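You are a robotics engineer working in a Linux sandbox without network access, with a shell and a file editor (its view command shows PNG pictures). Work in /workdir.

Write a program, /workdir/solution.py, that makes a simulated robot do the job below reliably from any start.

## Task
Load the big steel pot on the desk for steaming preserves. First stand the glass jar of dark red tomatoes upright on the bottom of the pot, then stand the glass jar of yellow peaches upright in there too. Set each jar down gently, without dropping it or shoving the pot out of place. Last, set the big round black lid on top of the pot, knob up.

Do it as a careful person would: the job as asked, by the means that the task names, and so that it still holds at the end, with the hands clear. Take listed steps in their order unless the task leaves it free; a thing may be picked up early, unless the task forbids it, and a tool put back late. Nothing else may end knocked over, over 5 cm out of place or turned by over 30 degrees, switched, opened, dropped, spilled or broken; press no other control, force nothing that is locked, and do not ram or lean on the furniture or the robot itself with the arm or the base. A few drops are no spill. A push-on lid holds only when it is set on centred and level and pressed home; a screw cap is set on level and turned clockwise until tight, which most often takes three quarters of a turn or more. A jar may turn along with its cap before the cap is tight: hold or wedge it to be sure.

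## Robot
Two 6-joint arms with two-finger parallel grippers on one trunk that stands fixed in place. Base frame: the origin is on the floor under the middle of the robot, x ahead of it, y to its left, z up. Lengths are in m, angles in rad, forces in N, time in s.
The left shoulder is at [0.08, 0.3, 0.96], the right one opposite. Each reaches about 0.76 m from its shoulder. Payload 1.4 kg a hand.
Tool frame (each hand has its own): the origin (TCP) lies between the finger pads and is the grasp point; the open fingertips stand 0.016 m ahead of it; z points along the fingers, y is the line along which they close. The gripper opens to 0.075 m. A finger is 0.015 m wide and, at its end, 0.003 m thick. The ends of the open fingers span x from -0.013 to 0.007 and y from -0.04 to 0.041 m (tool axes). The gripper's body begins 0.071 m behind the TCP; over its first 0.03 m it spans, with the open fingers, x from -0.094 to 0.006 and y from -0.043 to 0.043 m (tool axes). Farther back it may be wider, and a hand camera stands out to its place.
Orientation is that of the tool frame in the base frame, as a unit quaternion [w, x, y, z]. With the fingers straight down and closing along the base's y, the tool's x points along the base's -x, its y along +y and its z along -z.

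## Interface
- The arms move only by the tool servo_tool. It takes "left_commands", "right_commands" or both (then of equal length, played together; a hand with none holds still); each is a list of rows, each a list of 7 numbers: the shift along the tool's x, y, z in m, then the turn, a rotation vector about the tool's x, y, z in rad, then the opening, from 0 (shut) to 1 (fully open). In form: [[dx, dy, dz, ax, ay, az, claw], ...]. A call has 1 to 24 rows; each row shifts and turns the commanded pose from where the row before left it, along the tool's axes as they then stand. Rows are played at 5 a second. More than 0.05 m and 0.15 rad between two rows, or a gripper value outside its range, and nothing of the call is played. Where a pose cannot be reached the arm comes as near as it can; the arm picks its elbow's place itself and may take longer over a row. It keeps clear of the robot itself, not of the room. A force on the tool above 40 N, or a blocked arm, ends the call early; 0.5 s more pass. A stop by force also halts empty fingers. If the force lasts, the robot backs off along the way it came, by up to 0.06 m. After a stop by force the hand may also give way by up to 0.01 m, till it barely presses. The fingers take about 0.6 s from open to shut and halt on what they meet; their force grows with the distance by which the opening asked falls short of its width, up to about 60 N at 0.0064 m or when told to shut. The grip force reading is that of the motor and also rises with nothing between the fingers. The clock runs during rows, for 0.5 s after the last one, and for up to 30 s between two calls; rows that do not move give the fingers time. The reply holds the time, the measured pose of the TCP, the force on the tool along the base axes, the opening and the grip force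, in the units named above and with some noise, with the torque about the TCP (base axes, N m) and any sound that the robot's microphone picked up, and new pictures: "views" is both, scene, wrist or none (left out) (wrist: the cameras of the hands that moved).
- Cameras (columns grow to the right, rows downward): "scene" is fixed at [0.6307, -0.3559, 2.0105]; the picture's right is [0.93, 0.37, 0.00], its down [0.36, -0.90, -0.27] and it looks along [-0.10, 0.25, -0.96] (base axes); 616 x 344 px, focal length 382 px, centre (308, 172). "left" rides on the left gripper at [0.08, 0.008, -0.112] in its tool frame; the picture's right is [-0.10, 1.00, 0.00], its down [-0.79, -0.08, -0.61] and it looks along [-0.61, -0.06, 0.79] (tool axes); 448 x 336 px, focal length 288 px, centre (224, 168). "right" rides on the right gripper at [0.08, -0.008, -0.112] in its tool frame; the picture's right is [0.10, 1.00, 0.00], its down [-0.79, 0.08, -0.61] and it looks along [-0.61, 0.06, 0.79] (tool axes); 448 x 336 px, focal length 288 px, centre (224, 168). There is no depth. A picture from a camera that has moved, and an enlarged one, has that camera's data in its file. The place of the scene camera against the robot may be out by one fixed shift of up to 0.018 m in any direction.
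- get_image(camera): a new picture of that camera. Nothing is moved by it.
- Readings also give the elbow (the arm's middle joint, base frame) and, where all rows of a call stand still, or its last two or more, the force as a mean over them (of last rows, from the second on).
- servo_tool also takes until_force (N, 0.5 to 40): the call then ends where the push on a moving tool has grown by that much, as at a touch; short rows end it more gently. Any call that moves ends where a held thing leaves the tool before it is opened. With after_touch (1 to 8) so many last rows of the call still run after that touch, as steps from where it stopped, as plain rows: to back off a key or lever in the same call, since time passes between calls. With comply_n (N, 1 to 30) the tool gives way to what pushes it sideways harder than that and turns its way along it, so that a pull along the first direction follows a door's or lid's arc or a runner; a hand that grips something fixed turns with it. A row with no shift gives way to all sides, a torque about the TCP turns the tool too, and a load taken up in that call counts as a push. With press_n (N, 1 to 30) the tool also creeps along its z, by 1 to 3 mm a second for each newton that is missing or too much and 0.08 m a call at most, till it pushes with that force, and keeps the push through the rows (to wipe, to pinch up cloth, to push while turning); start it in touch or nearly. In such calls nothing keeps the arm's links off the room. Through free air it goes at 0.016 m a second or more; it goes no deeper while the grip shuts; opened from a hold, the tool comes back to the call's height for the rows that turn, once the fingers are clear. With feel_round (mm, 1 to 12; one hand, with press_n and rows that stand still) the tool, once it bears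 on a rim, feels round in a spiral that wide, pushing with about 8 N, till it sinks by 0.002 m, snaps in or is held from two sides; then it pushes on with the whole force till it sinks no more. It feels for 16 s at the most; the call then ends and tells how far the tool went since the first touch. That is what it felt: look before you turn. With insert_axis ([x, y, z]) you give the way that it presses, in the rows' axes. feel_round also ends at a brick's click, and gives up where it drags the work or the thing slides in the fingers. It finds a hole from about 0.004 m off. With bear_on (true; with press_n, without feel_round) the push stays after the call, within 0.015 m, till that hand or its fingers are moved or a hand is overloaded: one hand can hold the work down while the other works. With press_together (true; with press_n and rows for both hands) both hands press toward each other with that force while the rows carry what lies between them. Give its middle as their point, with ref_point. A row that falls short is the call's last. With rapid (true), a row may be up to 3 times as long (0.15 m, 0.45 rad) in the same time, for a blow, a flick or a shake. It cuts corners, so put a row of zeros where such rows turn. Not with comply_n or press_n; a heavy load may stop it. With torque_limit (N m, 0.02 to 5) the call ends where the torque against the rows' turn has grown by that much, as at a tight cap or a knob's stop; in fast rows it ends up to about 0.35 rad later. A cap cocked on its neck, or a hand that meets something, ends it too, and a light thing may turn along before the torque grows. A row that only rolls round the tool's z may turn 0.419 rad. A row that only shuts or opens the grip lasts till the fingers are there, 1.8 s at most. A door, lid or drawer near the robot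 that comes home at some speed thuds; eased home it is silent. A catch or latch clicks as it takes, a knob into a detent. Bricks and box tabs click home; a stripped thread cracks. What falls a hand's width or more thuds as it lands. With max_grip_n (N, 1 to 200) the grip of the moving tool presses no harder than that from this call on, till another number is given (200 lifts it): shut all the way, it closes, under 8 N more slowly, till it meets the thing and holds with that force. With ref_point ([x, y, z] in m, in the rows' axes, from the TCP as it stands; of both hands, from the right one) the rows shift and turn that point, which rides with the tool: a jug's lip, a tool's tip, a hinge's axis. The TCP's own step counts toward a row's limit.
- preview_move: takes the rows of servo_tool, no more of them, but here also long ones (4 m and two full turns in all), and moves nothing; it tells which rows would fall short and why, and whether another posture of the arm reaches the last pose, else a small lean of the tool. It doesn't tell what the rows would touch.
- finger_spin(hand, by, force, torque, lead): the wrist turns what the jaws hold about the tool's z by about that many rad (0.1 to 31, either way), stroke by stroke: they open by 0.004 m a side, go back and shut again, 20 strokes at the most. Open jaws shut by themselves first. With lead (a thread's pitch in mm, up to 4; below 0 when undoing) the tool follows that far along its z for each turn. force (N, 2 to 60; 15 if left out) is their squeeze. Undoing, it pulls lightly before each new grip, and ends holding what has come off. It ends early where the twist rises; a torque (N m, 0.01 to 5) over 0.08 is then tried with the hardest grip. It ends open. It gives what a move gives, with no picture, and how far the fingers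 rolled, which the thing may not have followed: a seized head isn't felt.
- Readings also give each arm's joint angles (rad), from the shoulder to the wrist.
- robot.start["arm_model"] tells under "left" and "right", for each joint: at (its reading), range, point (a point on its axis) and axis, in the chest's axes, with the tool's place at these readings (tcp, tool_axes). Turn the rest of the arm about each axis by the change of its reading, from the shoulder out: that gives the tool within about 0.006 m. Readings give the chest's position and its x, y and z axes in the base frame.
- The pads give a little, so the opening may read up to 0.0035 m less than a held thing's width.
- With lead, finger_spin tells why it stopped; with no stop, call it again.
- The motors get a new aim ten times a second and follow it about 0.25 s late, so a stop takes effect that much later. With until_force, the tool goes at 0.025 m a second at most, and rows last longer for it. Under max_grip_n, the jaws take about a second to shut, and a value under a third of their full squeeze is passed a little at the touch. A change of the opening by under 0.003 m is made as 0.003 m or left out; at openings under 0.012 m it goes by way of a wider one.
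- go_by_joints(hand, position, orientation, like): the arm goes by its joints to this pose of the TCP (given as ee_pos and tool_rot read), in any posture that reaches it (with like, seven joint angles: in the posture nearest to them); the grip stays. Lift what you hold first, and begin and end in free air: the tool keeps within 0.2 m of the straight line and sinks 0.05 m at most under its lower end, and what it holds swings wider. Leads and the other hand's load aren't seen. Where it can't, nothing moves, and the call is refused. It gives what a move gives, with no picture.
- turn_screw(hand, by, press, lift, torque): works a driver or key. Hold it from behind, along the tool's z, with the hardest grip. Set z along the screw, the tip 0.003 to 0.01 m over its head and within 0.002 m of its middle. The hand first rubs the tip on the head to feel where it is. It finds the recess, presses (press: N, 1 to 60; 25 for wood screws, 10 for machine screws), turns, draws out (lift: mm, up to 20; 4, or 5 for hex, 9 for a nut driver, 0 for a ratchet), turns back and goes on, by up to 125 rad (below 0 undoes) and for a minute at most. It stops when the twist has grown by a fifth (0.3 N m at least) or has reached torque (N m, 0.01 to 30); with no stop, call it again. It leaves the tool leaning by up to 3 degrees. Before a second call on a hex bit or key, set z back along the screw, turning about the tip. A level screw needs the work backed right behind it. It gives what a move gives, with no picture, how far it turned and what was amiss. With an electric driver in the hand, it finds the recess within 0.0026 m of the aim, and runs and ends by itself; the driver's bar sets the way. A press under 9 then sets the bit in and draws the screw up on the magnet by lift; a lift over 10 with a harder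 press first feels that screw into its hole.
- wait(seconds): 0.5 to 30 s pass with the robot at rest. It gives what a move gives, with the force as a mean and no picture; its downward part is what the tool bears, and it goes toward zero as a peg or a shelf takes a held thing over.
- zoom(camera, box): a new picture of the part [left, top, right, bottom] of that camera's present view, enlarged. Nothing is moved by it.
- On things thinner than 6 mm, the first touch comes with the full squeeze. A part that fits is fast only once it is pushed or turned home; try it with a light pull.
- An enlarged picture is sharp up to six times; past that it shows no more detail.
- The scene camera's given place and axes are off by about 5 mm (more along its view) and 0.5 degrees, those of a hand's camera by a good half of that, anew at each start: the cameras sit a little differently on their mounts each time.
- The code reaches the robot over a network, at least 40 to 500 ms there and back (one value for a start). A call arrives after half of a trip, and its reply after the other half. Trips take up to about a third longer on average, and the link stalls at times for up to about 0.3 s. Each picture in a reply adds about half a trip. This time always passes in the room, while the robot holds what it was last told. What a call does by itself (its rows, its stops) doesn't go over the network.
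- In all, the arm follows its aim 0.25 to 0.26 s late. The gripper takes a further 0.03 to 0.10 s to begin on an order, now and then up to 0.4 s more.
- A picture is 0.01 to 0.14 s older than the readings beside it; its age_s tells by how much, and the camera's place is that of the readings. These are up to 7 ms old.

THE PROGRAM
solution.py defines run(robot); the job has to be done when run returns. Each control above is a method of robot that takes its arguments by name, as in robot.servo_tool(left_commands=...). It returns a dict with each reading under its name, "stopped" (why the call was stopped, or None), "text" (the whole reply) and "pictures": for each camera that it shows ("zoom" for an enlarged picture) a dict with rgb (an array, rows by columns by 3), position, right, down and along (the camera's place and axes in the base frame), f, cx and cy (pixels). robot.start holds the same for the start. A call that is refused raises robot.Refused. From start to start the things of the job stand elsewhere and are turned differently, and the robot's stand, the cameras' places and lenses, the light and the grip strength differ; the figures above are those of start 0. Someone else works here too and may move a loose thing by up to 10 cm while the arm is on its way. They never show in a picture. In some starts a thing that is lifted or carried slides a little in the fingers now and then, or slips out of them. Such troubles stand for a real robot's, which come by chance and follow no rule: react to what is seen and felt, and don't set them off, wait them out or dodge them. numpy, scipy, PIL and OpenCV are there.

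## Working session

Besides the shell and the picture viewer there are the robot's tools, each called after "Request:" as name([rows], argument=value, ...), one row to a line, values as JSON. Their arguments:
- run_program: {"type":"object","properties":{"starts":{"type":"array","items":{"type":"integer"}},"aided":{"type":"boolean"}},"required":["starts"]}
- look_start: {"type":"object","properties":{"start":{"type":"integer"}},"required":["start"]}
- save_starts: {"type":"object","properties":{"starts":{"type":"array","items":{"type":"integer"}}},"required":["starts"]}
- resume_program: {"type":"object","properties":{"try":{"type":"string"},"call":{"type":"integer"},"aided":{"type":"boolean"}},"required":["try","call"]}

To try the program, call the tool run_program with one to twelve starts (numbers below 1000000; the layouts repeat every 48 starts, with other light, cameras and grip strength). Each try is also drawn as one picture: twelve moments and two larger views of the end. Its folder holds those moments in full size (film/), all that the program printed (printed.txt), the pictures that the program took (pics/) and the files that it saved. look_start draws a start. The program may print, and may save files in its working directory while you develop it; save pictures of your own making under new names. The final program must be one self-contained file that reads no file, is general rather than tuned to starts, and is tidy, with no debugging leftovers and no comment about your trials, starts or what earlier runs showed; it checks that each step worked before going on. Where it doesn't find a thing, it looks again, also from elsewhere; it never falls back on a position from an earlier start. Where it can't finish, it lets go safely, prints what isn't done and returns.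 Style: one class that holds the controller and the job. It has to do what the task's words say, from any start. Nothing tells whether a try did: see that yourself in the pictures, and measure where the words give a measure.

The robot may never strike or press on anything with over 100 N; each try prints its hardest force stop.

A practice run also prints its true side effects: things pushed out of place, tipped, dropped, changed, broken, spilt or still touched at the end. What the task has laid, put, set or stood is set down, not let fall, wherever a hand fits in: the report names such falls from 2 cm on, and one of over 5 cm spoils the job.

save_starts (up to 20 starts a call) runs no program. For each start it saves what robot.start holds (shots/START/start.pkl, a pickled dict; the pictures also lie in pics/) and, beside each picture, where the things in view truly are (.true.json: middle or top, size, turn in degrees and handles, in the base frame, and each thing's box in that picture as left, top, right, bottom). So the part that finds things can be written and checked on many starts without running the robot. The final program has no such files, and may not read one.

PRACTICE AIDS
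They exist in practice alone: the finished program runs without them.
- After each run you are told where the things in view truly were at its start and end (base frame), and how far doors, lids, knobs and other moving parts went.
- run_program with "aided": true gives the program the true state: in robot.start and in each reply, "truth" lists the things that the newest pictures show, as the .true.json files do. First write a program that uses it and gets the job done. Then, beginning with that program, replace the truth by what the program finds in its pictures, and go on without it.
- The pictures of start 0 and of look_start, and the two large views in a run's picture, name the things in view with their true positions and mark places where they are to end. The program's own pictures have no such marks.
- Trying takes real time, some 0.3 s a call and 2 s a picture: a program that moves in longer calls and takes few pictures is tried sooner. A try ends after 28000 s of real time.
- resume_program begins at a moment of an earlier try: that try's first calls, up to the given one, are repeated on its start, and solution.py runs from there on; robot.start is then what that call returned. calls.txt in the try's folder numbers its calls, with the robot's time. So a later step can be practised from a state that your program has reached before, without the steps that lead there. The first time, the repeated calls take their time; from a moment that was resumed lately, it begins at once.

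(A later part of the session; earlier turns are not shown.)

View /tmp/m0.png

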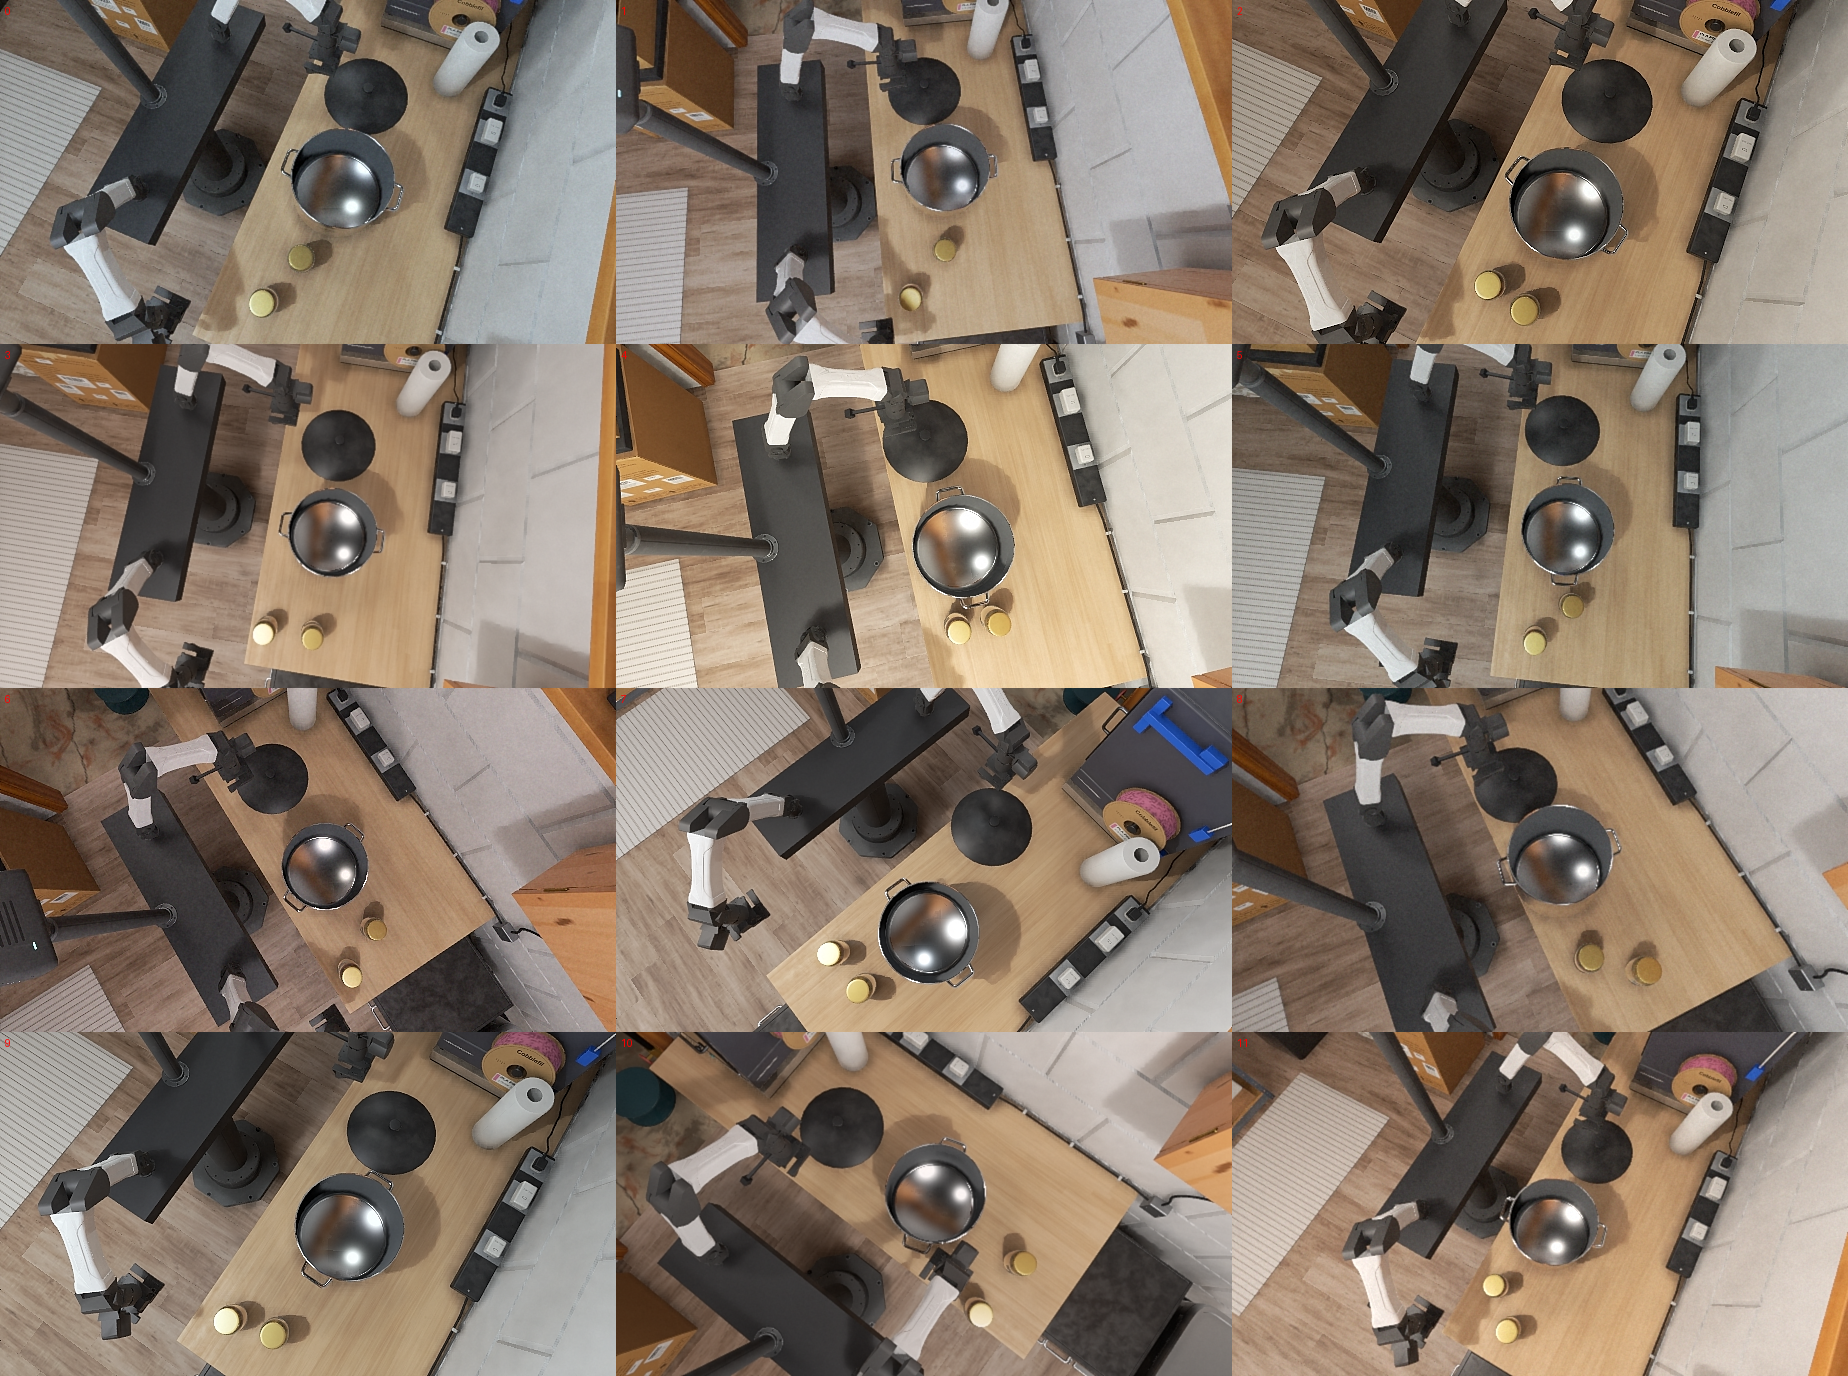

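View /tmp/m1.png

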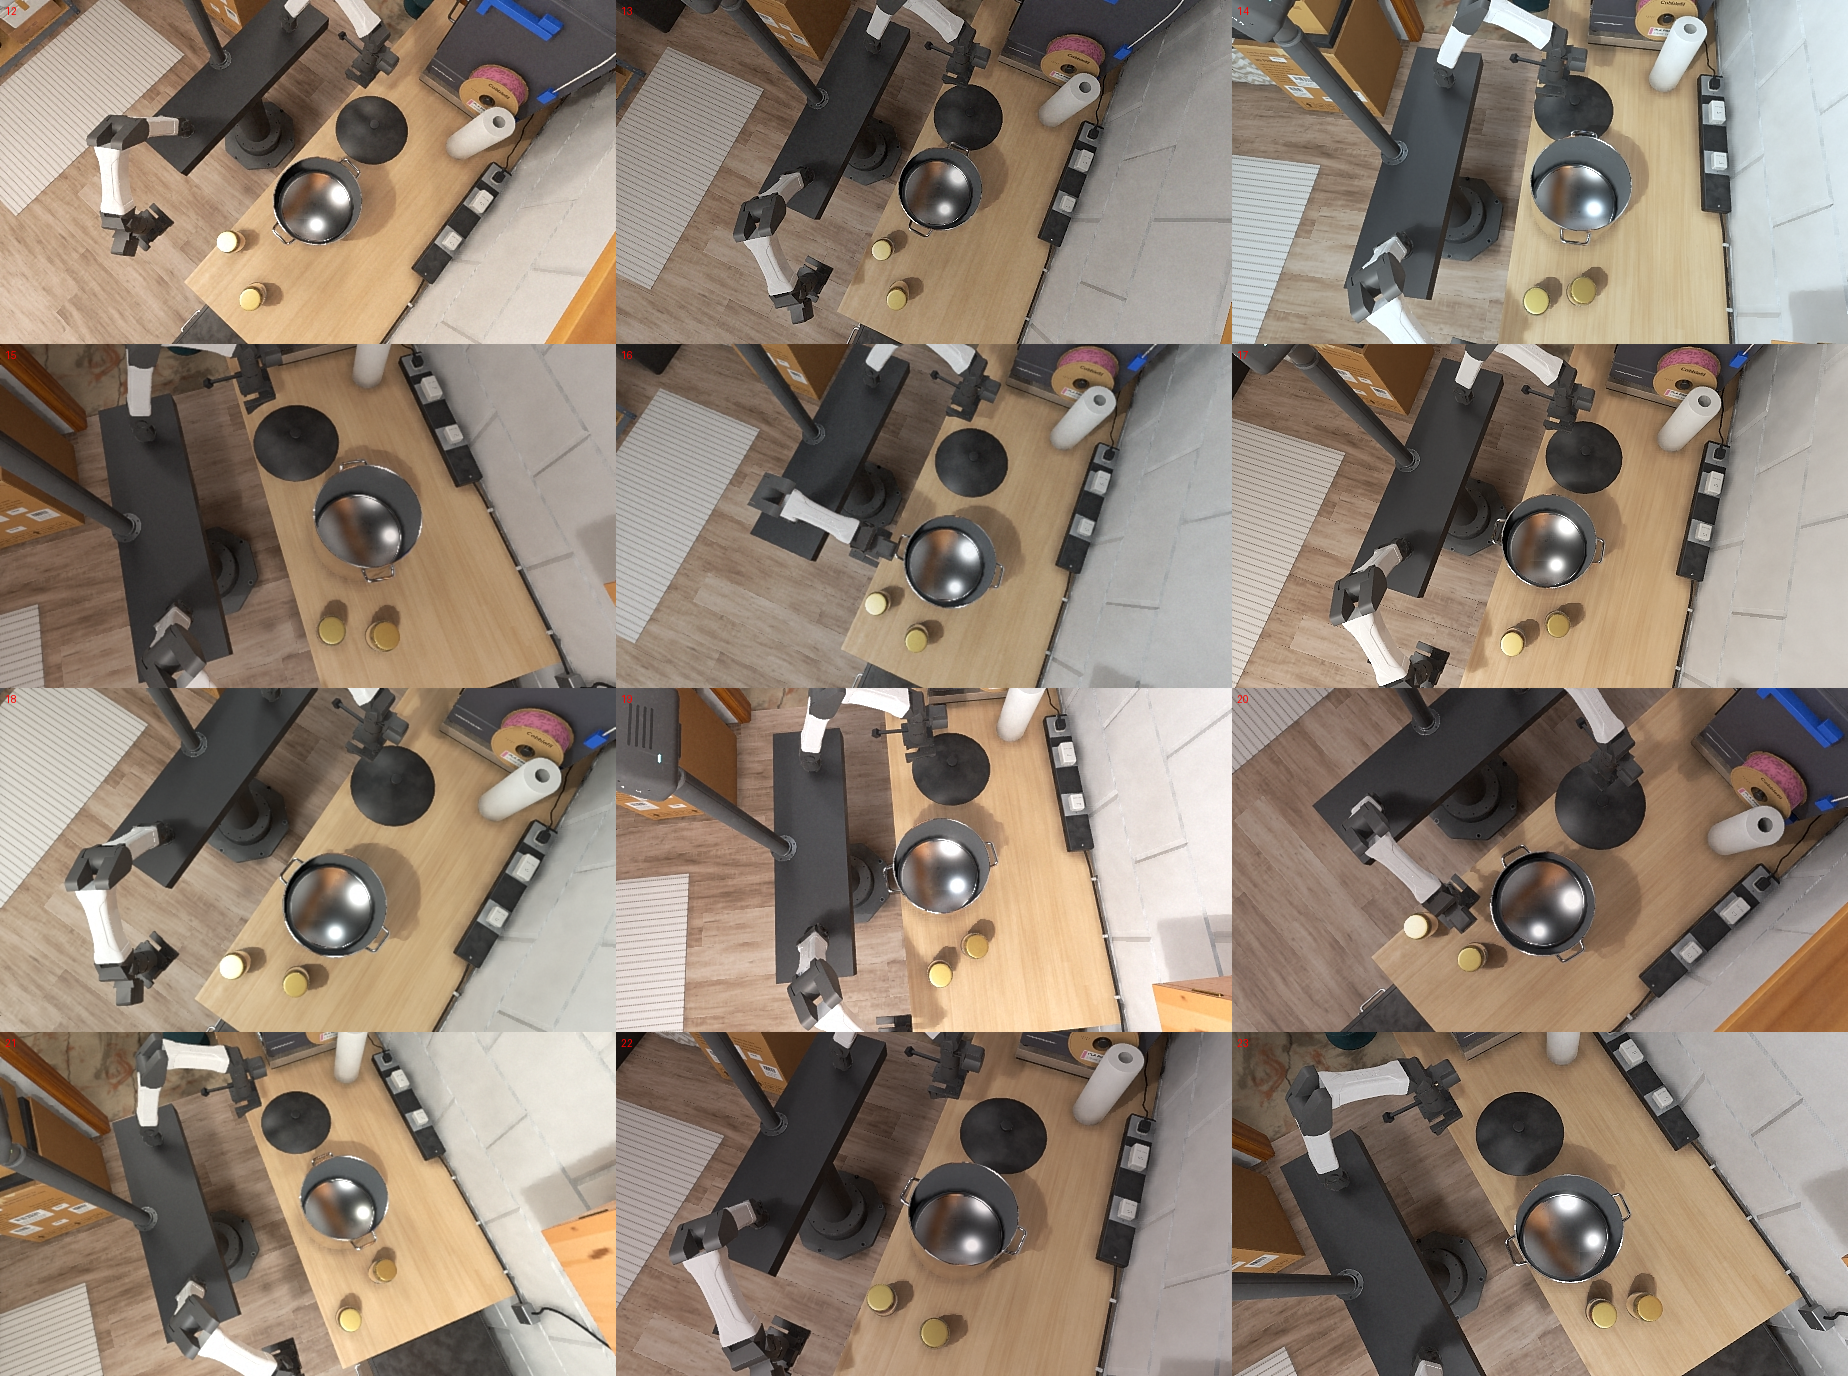

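View /tmp/m2.png

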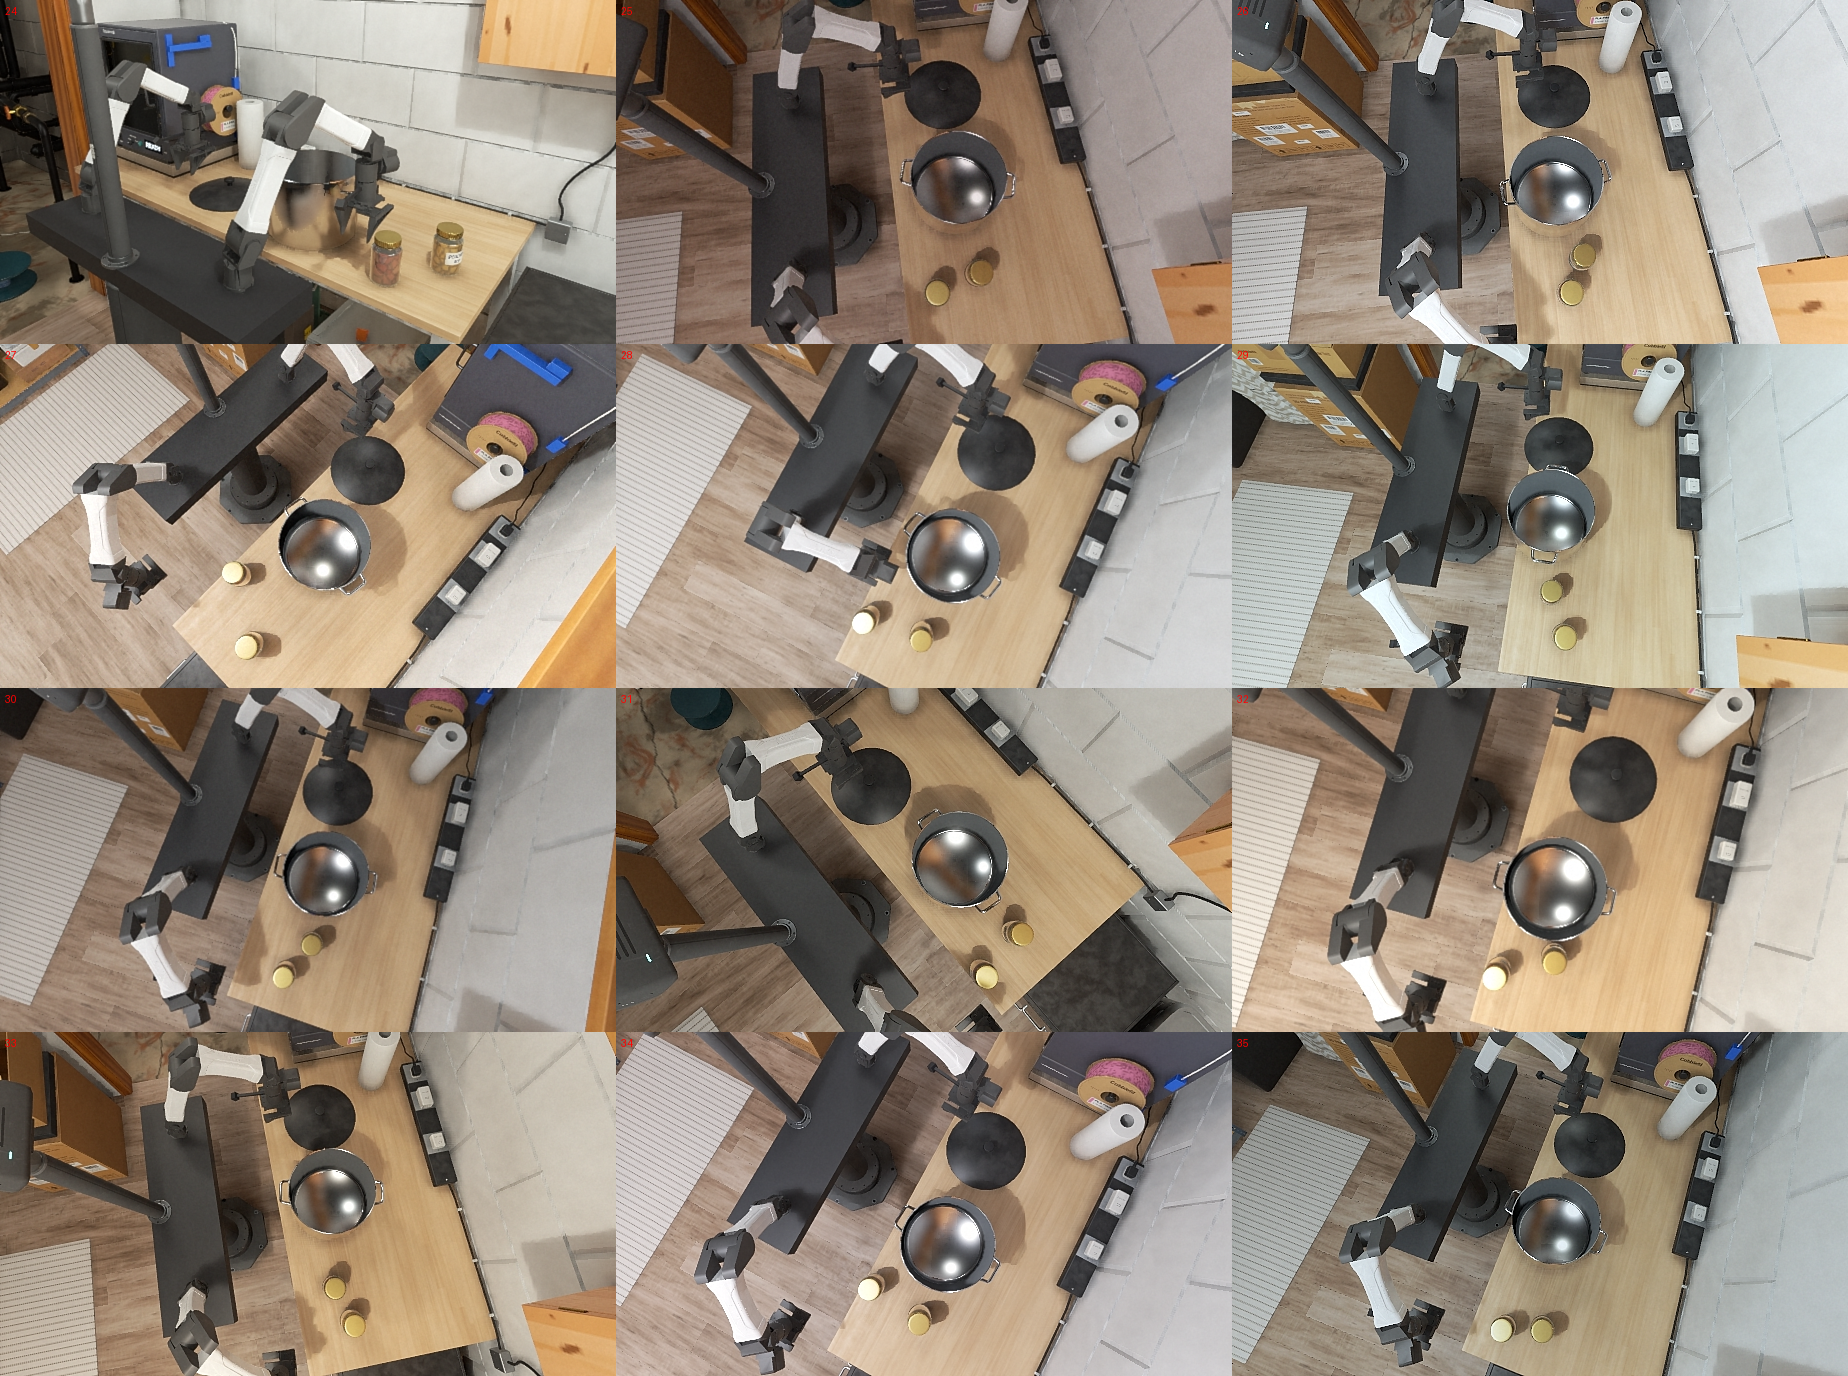

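```bash
cd /workdir; cat > solution.py <<'E'
import numpy as np, pickle
def proj(c,p):
    d=np.array(p)-c['position']; z=d@c['along']
    return c['cx']+c['f']*(d@c['right'])/z, c['cy']+c['f']*(d@c['down'])/z, z
def run(robot):
    c=robot.start['pictures']['scene']
    print(robot.start.keys())
    print(robot.start.get('truth'))
    def zm(p,r):
        u,v,z=proj(c,p); h=c['f']*r/z
        o=robot.zoom(camera='scene',box=[int(u-h),int(v-h),int(u+h),int(v+h)])
        print(o['text'][-400:], {k:(v if k!='rgb' else v.shape) for k,v in o['pictures']['zoom'].items()})
    zm([0.419,-0.486,0.82],0.09)
    zm([0.566,-0.595,0.82],0.09)
    zm([0.544,0.234,0.79],0.17)
    zm([0.52,-0.166,0.865],0.22)
    zm(np.array(robot.start['right_ee_pos'])+[0,0,0.1],0.17)
    zm(np.array(robot.start['left_ee_pos'])+[0,0,0.1],0.17)
E
```

```text
(no output)
```

Request:
run_program(starts=[24], aided=true)

```text
start 24: the program ran to its end; ended at 2 s after 6 calls; force stops 0; side effects: none; picture: runs/004_start24/film.png
truly, at the start (base frame, m): preserving jar middle [0.419, -0.486, 0.82], turned 115.0 degrees; preserving jar middle [0.566, -0.595, 0.82], turned -26.0 degrees; stock pot lid middle [0.544, 0.234, 0.787], turned -81.0 degrees; steel stock pot middle [0.52, -0.166, 0.865], turned 177.0 degrees; filament spool middle [0.745, 0.474, 0.996], turned 0.0 degrees; paper towel roll middle [0.81, 0.375, 0.895], turned 0.0 degrees
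truly, at the end (base frame, m): preserving jar middle [0.419, -0.486, 0.82], turned 115.0 degrees; preserving jar middle [0.566, -0.595, 0.82], turned -26.0 degrees; stock pot lid middle [0.544, 0.234, 0.787], turned -81.0 degrees; steel stock pot middle [0.52, -0.166, 0.865], turned 177.0 degrees; filament spool middle [0.745, 0.474, 0.996], turned 0.0 degrees; filament printer start button middle [0.494, 0.702, 0.867], slid to -0.0 (shut 0.0, open 0.005); paper towel roll middle [0.81, 0.375, 0.895], turned 0.0 degrees
truly, parts that move: filament printer start button slides from 0 (shut) to 5 (open) mm: -0 at the start, -0 to -0 on the way, -0 at the end
0, 'tilt': 0, 'foot_top_z': [0.755, 0.885]}, {'name': 'stock pot lid', 'centre': [0.544, 0.234, 0.787], 'size': [0.302, 0.302, 0.065], 'yaw': -81.0, 'tilt': 0, 'foot_top_z': [0.755, 0.82], 'handles': [[0.544, 0.234, 0.814]]}, {'name': 'steel stock pot', 'centre': [0.52, -0.166, 0.865], 'size': [0.292, 0.36, 0.22], 'yaw': 177.0, 'tilt': 0, 'foot_top_z': [0.755, 0.975]}, {'name': 'filament spool', 'centre': [0.745, 0.474, 0.996], 'size': [0.196, 0.196, 0.064], 'yaw': 0.0, 'tilt': 90, 'foot_top_z': [0.898, 1.094]}, {'name': 'paper towel roll', 'centre': [0.81, 0.375, 0.895], 'size': [0.11, 0.107, 0.28], 'yaw': 0.0, 'tilt': 0, 'foot_top_z': [0.755, 1.035]}]
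4.99 times; it has an f, cx and cy of its own {'position': array([-0.5553, -0.9566,  1.5027]), 'right': array([ 0.6021, -0.7984,  0.    ]), 'down': array([-0.2973, -0.2242, -0.9281]), 'along': array([ 0.741 ,  0.5588, -0.3724]), 'f': 2356.0, 'cx': -90.8, 'cy': -279.2, 'age_s': 0.079, 'rgb': (344, 616, 3)}
5.21 times; it has an f, cx and cy of its own {'position': array([-0.5553, -0.9566,  1.5027]), 'right': array([ 0.6021, -0.7984,  0.    ]), 'down': array([-0.2973, -0.2242, -0.9281]), 'along': array([ 0.741 ,  0.5588, -0.3724]), 'f': 2463.1, 'cx': -426.9, 'cy': -245.0, 'age_s': 0.062, 'rgb': (344, 616, 3)}
3.74 times; it has an f, cx and cy of its own {'position': array([-0.5553, -0.9566,  1.5027]), 'right': array([ 0.6021, -0.7984,  0.    ]), 'down': array([-0.2973, -0.2242, -0.9281]), 'along': array([ 0.741 ,  0.5588, -0.3724]), 'f': 1767.0, 'cx': 603.4, 'cy': 104.7, 'age_s': 0.089, 'rgb': (344, 616, 3)}
2.44 times; it has an f, cx and cy of its own {'position': array([-0.5553, -0.9566,  1.5027]), 'right': array([ 0.6021, -0.7984,  0.    ]), 'down': array([-0.2973, -0.2242, -0.9281]), 'along': array([ 0.741 ,  0.5588, -0.3724]), 'f': 1152.9, 'cx': 297.0, 'cy': 100.0, 'age_s': 0.095, 'rgb': (344, 616, 3)}
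2.55 times; it has an f, cx and cy of its own {'position': array([-0.5553, -0.9566,  1.5027]), 'right': array([ 0.6021, -0.7984,  0.    ]), 'down': array([-0.2973, -0.2242, -0.9281]), 'along': array([ 0.741 ,  0.5588, -0.3724]), 'f': 1204.2, 'cx': 181.9, 'cy': 91.7, 'age_s': 0.078, 'rgb': (344, 616, 3)}
3.44 times; it has an f, cx and cy of its own {'position': array([-0.5553, -0.9566,  1.5027]), 'right': array([ 0.6021, -0.7984,  0.    ]), 'down': array([-0.2973, -0.2242, -0.9281]), 'along': array([ 0.741 ,  0.5588, -0.3724]), 'f': 1625.6, 'cx': 746.6, 'cy': 261.4, 'age_s': 0.071, 'rgb': (344, 616, 3)}
```

```bash
cd /workdir; ls -R runs/004_start24 | head -50; cat runs/004_start24/calls.txt; cat > mont.py <<'E'
import sys
from PIL import Image
def mont(files,cols,out,scale=1):
    ims=[Image.open(f).convert('RGB') if isinstance(f,str) else f for f in files]
    ims=[i.resize((int(i.width*scale),int(i.height*scale)),Image.LANCZOS) for i in ims]
    w=max(i.width for i in ims);h=max(i.height for i in ims)
    M=Image.new('RGB',(w*cols,h*((len(ims)+cols-1)//cols)))
    for k,i in enumerate(ims): M.paste(i,(k%cols*w,k//cols*h))
    M.save(out)
if __name__=='__main__':
    mont(sys.argv[3:],int(sys.argv[1]),'/tmp/m.png',float(sys.argv[2]))
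E
python3 mont.py 2 1.4 runs/004_start24/pics/*zoom*.png
```

```text
runs/004_start24:
calls.txt
film
film.png
pics
printed.txt
solution.py

runs/004_start24/film:
00_0s.png
01_0s.png
02_0s.png
03_0s.png
04_0s.png
05_0s.png
06_2s.png
07_2s.png
08_2s.png
09_2s.png
10_2s.png
11_2s.png

runs/004_start24/pics:
000_left.json
000_left.png
000_right.json
000_right.png
000_scene.json
000_scene.png
001_zoom.json
001_zoom.png
002_zoom.json
002_zoom.png
003_zoom.json
003_zoom.png
004_zoom.json
004_zoom.png
005_zoom.json
005_zoom.png
006_zoom.json
006_zoom.png
1 0.1 s zoom
2 0.3 s zoom
3 0.6 s zoom
4 0.8 s zoom
5 1.1 s zoom
6 1.4 s zoom
```

View /tmp/m.png

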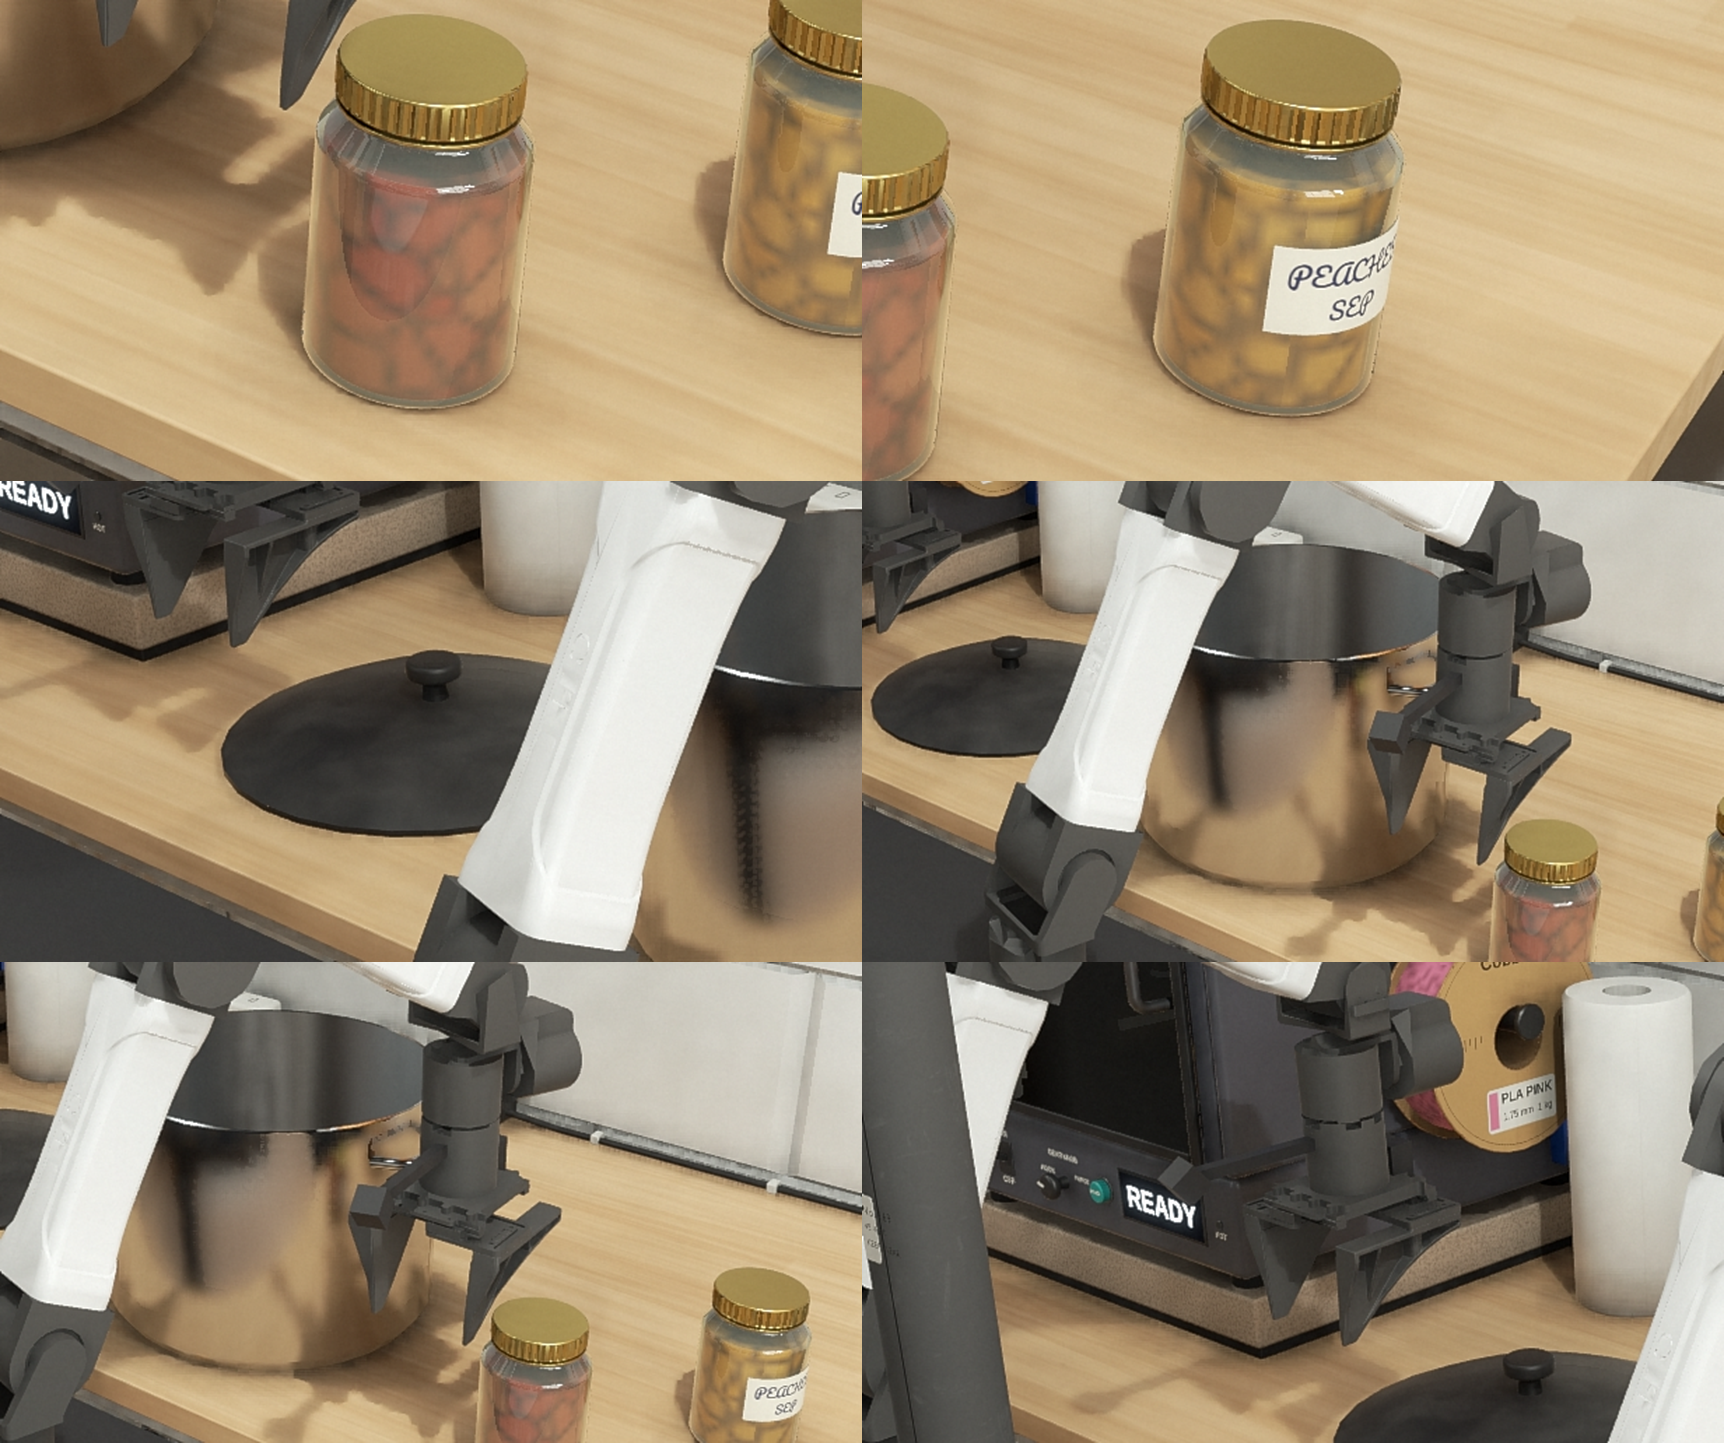

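```bash
cd /workdir; cat > lib.py <<'E'
import numpy as np, pickle, time
from scipy.spatial.transform import Rotation as Rot
def quat2R(q): return Rot.from_quat([q[1],q[2],q[3],q[0]]).as_matrix()
def rv(v): return Rot.from_rotvec(v).as_matrix()
def logR(R): return Rot.from_matrix(R).as_rotvec()
def grip_R(az,tilt):
    a=np.array([np.cos(az),np.sin(az),0.]); u=np.array([0,0,1.])
    z=a*np.sin(tilt)-u*np.cos(tilt); x=-a*np.cos(tilt)-u*np.sin(tilt)
    return np.stack([x,np.cross(z,x),z],1)
BASE={'left':np.array([0.06,0.3,0.96]),'right':np.array([0.06,-0.3,0.96])}
L1,L2,L3,L4,OFF=0.264,0.2523,0.074,0.1665,0.0437
def ik(hand,p,R):
    p=np.asarray(p,float); x,y,z=R[...,0],R[...,1],R[...,2]
    w=p-L4*z-OFF*x-BASE[hand]
    az=np.arctan2(w[...,1],w[...,0]); c,s=np.cos(az),np.sin(az)
    zr=z[...,0]*c+z[...,1]*s; zs=-z[...,0]*s+z[...,1]*c
    pitch=np.arctan2(zr,z[...,2])%(2*np.pi)
    r=np.hypot(w[...,0],w[...,1])-0.02-L3*np.sin(pitch); h=w[...,2]-L3*np.cos(pitch)
    d=np.hypot(r,h)
    bend=np.arccos(np.clip((d*d-L1*L1-L2*L2)/(2*L1*L2),-1,1))
    q2=np.arctan2(r,h)-np.arctan2(L2*np.sin(bend),L1+L2*np.cos(bend))
    q5=pitch-q2-bend-0.2402
    q6=np.arcsin(np.clip(zs,-1,1))
    n=np.stack([np.cos(pitch)*c,np.cos(pitch)*s,-np.sin(pitch)],-1)
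    q7=np.arctan2(-(y*n).sum(-1),(x*n).sum(-1))
    return np.stack([az,q2,bend+0.2402,q5,q6,q7],-1),d
def proj(c,p):
    d=np.array(p)-c['position']; z=d@c['along']
    return np.stack([c['cx']+c['f']*(d@c['right'])/z, c['cy']+c['f']*(d@c['down'])/z],-1), z
class Dev:
    def __init__(s,robot):
        s.r=robot; s.o=robot.start; s.log=[]
        s.cmd={h:s.pose(h) for h in ('left','right')}; s.claw={'left':1.,'right':1.}
        s.scene=robot.start['pictures']['scene']
    def pose(s,h): return np.array(s.o[h+'_ee_pos']),quat2R(s.o[h+'_tool_rot'])
    def rows(s,h,way,step=0.03,turn=0.1):
        p,R=s.cmd[h]; out=[]
        for p1,R1 in way:
            p1=np.array(p1,float); w=logR(R.T@R1)
            n=max(1,int(np.ceil(max(np.linalg.norm(p1-p)/step,np.linalg.norm(w)/turn))))
            d=(p1-p)/n
            for i in range(n):
                out.append([*(R.T@d),*(w/n),s.claw[h]]); R=R@rv(w/n)
            p=p1
        s.cmd[h]=(p,R)
        return [[float(x) for x in r] for r in out]
    def go(s,h,way,step=0.03,turn=0.1,hold=0,**k):
        rows=s.rows(h,way,step,turn)+[[0,0,0,0,0,0,s.claw[h]]]*hold
        for i in range(0,len(rows),24):
            s.o=s.r.servo_tool(**{h+'_commands':rows[i:i+24]},**k)
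            if s.o['stopped']: print('STOP',s.o['text']); break
        s.rep(h)
    def rep(s,h):
        p,R=s.pose(h); pc,Rc=s.cmd[h]
        print(f"t{s.o['time']:.1f} {h} cmd",np.round(pc,4),'err mm',np.round((p-pc)*1e3,1),'deg',np.round(np.degrees(logR(R@Rc.T)),2),'F',s.o[h+'_wrist_force'],'w',s.o[h+'_gripper_width'],s.o[h+'_grip_force'],'q',s.o[h+'_joint angles'])
    def pic(s,cam,tag=''):
        s.o=s.r.get_image(camera=cam); s.log.append((tag,s.o)); return s.o['pictures'][cam]
    def zm(s,p,r,tag=''):
        (u,v),z=proj(s.scene,p); h=s.scene['f']*r/z
        s.o=s.r.zoom(camera='scene',box=[int(max(u-h,0)),int(max(v-h,0)),int(min(u+h,616)),int(min(v+h,344))]); s.log.append((tag,s.o)); return s.o['pictures']['zoom']
    def save(s): pickle.dump([(t,dict(o)) for t,o in s.log],open('log.pkl','wb'))
    def things(s,name,o=None): return [t for t in (o or s.r.start)['truth'] if t['name']==name]
E
cat > e1.py <<'E'
def run(robot):
    d=Dev(robot); h='right'
    print(ik(h,*d.pose(h)),d.o['right_joint angles'])
    for i in range(3): d.go(h,[],hold=2)
    p,R=d.cmd[h]
    d.go(h,[(p+[0,0,0.15],R)])
    for i in range(3): d.go(h,[],hold=2)
    c=d.scene
    # side view of hand
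    P=np.array([0.60,-0.40,1.15]); v=P-c['position']; v/=np.linalg.norm(v)
    z=np.array([1.,-0.2,0]); z-=v*(z@v); z/=np.linalg.norm(z)
    R0=np.stack([v,np.cross(z,v),z],1)
    d.go(h,[(P,R0)],hold=2); print(ik(h,*d.pose(h)))
    d.zm(P-0.1*z,0.13,'top')
    d.go(h,[(P,R0@rv([0,0,np.pi/2]))],hold=2); print(ik(h,*d.pose(h)))
    d.zm(P-0.1*z,0.14,'side')
    d.claw[h]=0.; d.go(h,[(P,R0)],hold=2)
    d.zm(P-0.1*z,0.13,'top shut')
    d.claw[h]=1.
    for k in range(8):
        p,R=d.cmd[h]; d.go(h,[(p+[0,0.002,0],R)])
    for k in range(8):
        p,R=d.cmd[h]; d.go(h,[(p+[0,-0.002,0],R)])
    J=np.array(d.things('preserving jar')[0]['centre']); J[2]=0.88
    az=np.arctan2(J[1]+0.3,J[0]-0.06); a=np.array([np.cos(az),np.sin(az),0])
    for back,up,t in[(0.12,0.12,50),(0.10,0.05,50),(0.06,0.03,50),(0.0,0.04,50),(0.0,0.05,30),(0.08,0.05,30)]:
        d.go(h,[(J-a*back+[0,0,up],grip_R(az,np.radians(t)))],hold=1); d.pic(h)
    print(d.o['text'])
    d.save()
E
cat lib.py e1.py > solution.py
```

```text
(no output)
```

Request:
run_program(starts=[2], aided=true)

```text
start 2: the program ran to its end; ended at 63 s after 41 calls; force stops 0; side effects: none; picture: runs/005_start2/film.png
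truly, at the start (base frame, m): preserving jar middle [0.506, -0.408, 0.82], turned 146.0 degrees; stock pot top [0.608, -0.138, 0.759], turned -102.0 degrees; preserving jar middle [0.62, -0.427, 0.82], turned -89.0 degrees; stock pot lid middle [0.596, 0.276, 0.787], turned -89.0 degrees; steel stock pot middle [0.608, -0.138, 0.865], turned -102.0 degrees
truly, at the end (base frame, m): preserving jar middle [0.506, -0.408, 0.82], turned 146.0 degrees; stock pot top [0.608, -0.138, 0.759], turned -102.0 degrees; preserving jar middle [0.62, -0.427, 0.82], turned -89.0 degrees; stock pot lid middle [0.596, 0.276, 0.787], turned -89.0 degrees; steel stock pot middle [0.608, -0.138, 0.865], turned -102.0 degrees
.0749 0.0 q [-0.133, 0.157, 0.0, 1.852, -0.424, 1.63, -0.056]
t37.8 right cmd [ 0.6   -0.386  1.15 ] err mm [  1.3   0.7 -26.3] deg [0.19 0.21 0.37] F [1.6, -0.5, -1.0] w 0.0749 0.0 q [-0.134, 0.157, 0.0, 1.852, -0.424, 1.63, -0.056]
t39.0 right cmd [ 0.6   -0.388  1.15 ] err mm [  1.    1.2 -26.4] deg [0.2  0.28 0.19] F [3.0, -1.4, -0.6] w 0.0749 0.0 q [-0.138, 0.157, 0.0, 1.852, -0.424, 1.628, -0.056]
t40.3 right cmd [ 0.6  -0.39  1.15] err mm [  1.    2.7 -26.5] deg [0.28 0.27 0.11] F [1.4, 1.0, -0.5] w 0.0749 0.0 q [-0.138, 0.157, 0.0, 1.852, -0.424, 1.627, -0.056]
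t41.4 right cmd [ 0.6   -0.392  1.15 ] err mm [  0.8   2.4 -26.3] deg [0.27 0.19 0.11] F [0.9, -0.3, -1.1] w 0.0749 0.1 q [-0.145, 0.157, 0.0, 1.852, -0.424, 1.621, -0.056]
t42.7 right cmd [ 0.6   -0.394  1.15 ] err mm [  0.4   2.6 -26.1] deg [0.26 0.11 0.12] F [2.0, 0.3, -1.2] w 0.0749 0.0 q [-0.148, 0.157, 0.0, 1.852, -0.424, 1.616, -0.056]
t43.8 right cmd [ 0.6   -0.396  1.15 ] err mm [  0.1   2.9 -26.2] deg [0.26 0.12 0.28] F [-2.9, 2.0, -2.4] w 0.0749 0.0 q [-0.154, 0.157, 0.0, 1.852, -0.424, 1.611, -0.056]
t45.0 right cmd [ 0.6   -0.398  1.15 ] err mm [ -0.5   2.1 -26. ] deg [0.18 0.12 0.2 ] F [0.9, 0.0, -1.2] w 0.0749 0.1 q [-0.161, 0.157, 0.0, 1.852, -0.424, 1.604, -0.056]
t46.2 right cmd [ 0.6  -0.4   1.15] err mm [ -0.7   1.8 -26.1] deg [0.26 0.12 0.28] F [-1.6, 0.8, -2.1] w 0.0749 0.0 q [-0.168, 0.157, 0.0, 1.852, -0.424, 1.599, -0.056]
t49.2 right cmd [ 0.3894 -0.3798  1.    ] err mm [  2.5  -0.3 -20.6] deg [-0.56 -0.74  0.21] F [3.1, 0.7, 1.1] w 0.0749 0.1 q [-0.234, -0.328, 0.0, 2.316, 0.267, 1.574, -0.005]
t51.6 right cmd [ 0.4088 -0.3845  0.93  ] err mm [  0.6   0.7 -18.5] deg [-0.52 -0.85  0.37] F [-0.1, -1.4, 4.1] w 0.0749 0.0 q [-0.234, -0.15, 0.0, 2.473, -0.07, 1.573, -0.005]
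t54.0 right cmd [ 0.4477 -0.3939  0.91  ] err mm [ -4.8   1.1 -23.7] deg [-0.37  0.01  0.26] F [-3.9, 0.3, 0.8] w 0.0749 0.0 q [-0.237, 0.056, 0.0, 2.388, -0.175, 1.571, -0.007]
t56.4 right cmd [ 0.506 -0.408  0.92 ] err mm [ -1.6   0.5 -19.7] deg [-0.57 -0.84  0.22] F [-3.6, 0.9, 0.1] w 0.0749 0.0 q [-0.237, 0.239, 0.0, 2.117, -0.105, 1.571, -0.007]
t59.1 right cmd [ 0.506 -0.408  0.93 ] err mm [ -0.4   0.6 -19.2] deg [-0.18 -0.57  0.27] F [-0.4, 0.3, -0.6] w 0.0749 0.0 q [-0.237, 0.424, 0.0, 1.628, 0.553, 1.569, -0.002]
t61.7 right cmd [ 0.4282 -0.3892  0.93  ] err mm [  0.2  -0.  -25.3] deg [0.12 0.46 0.07] F [4.3, -0.6, -0.7] w 0.0749 0.0 q [-0.237, 0.157, 0.0, 1.998, 0.471, 1.569, -0.002]
taken
```

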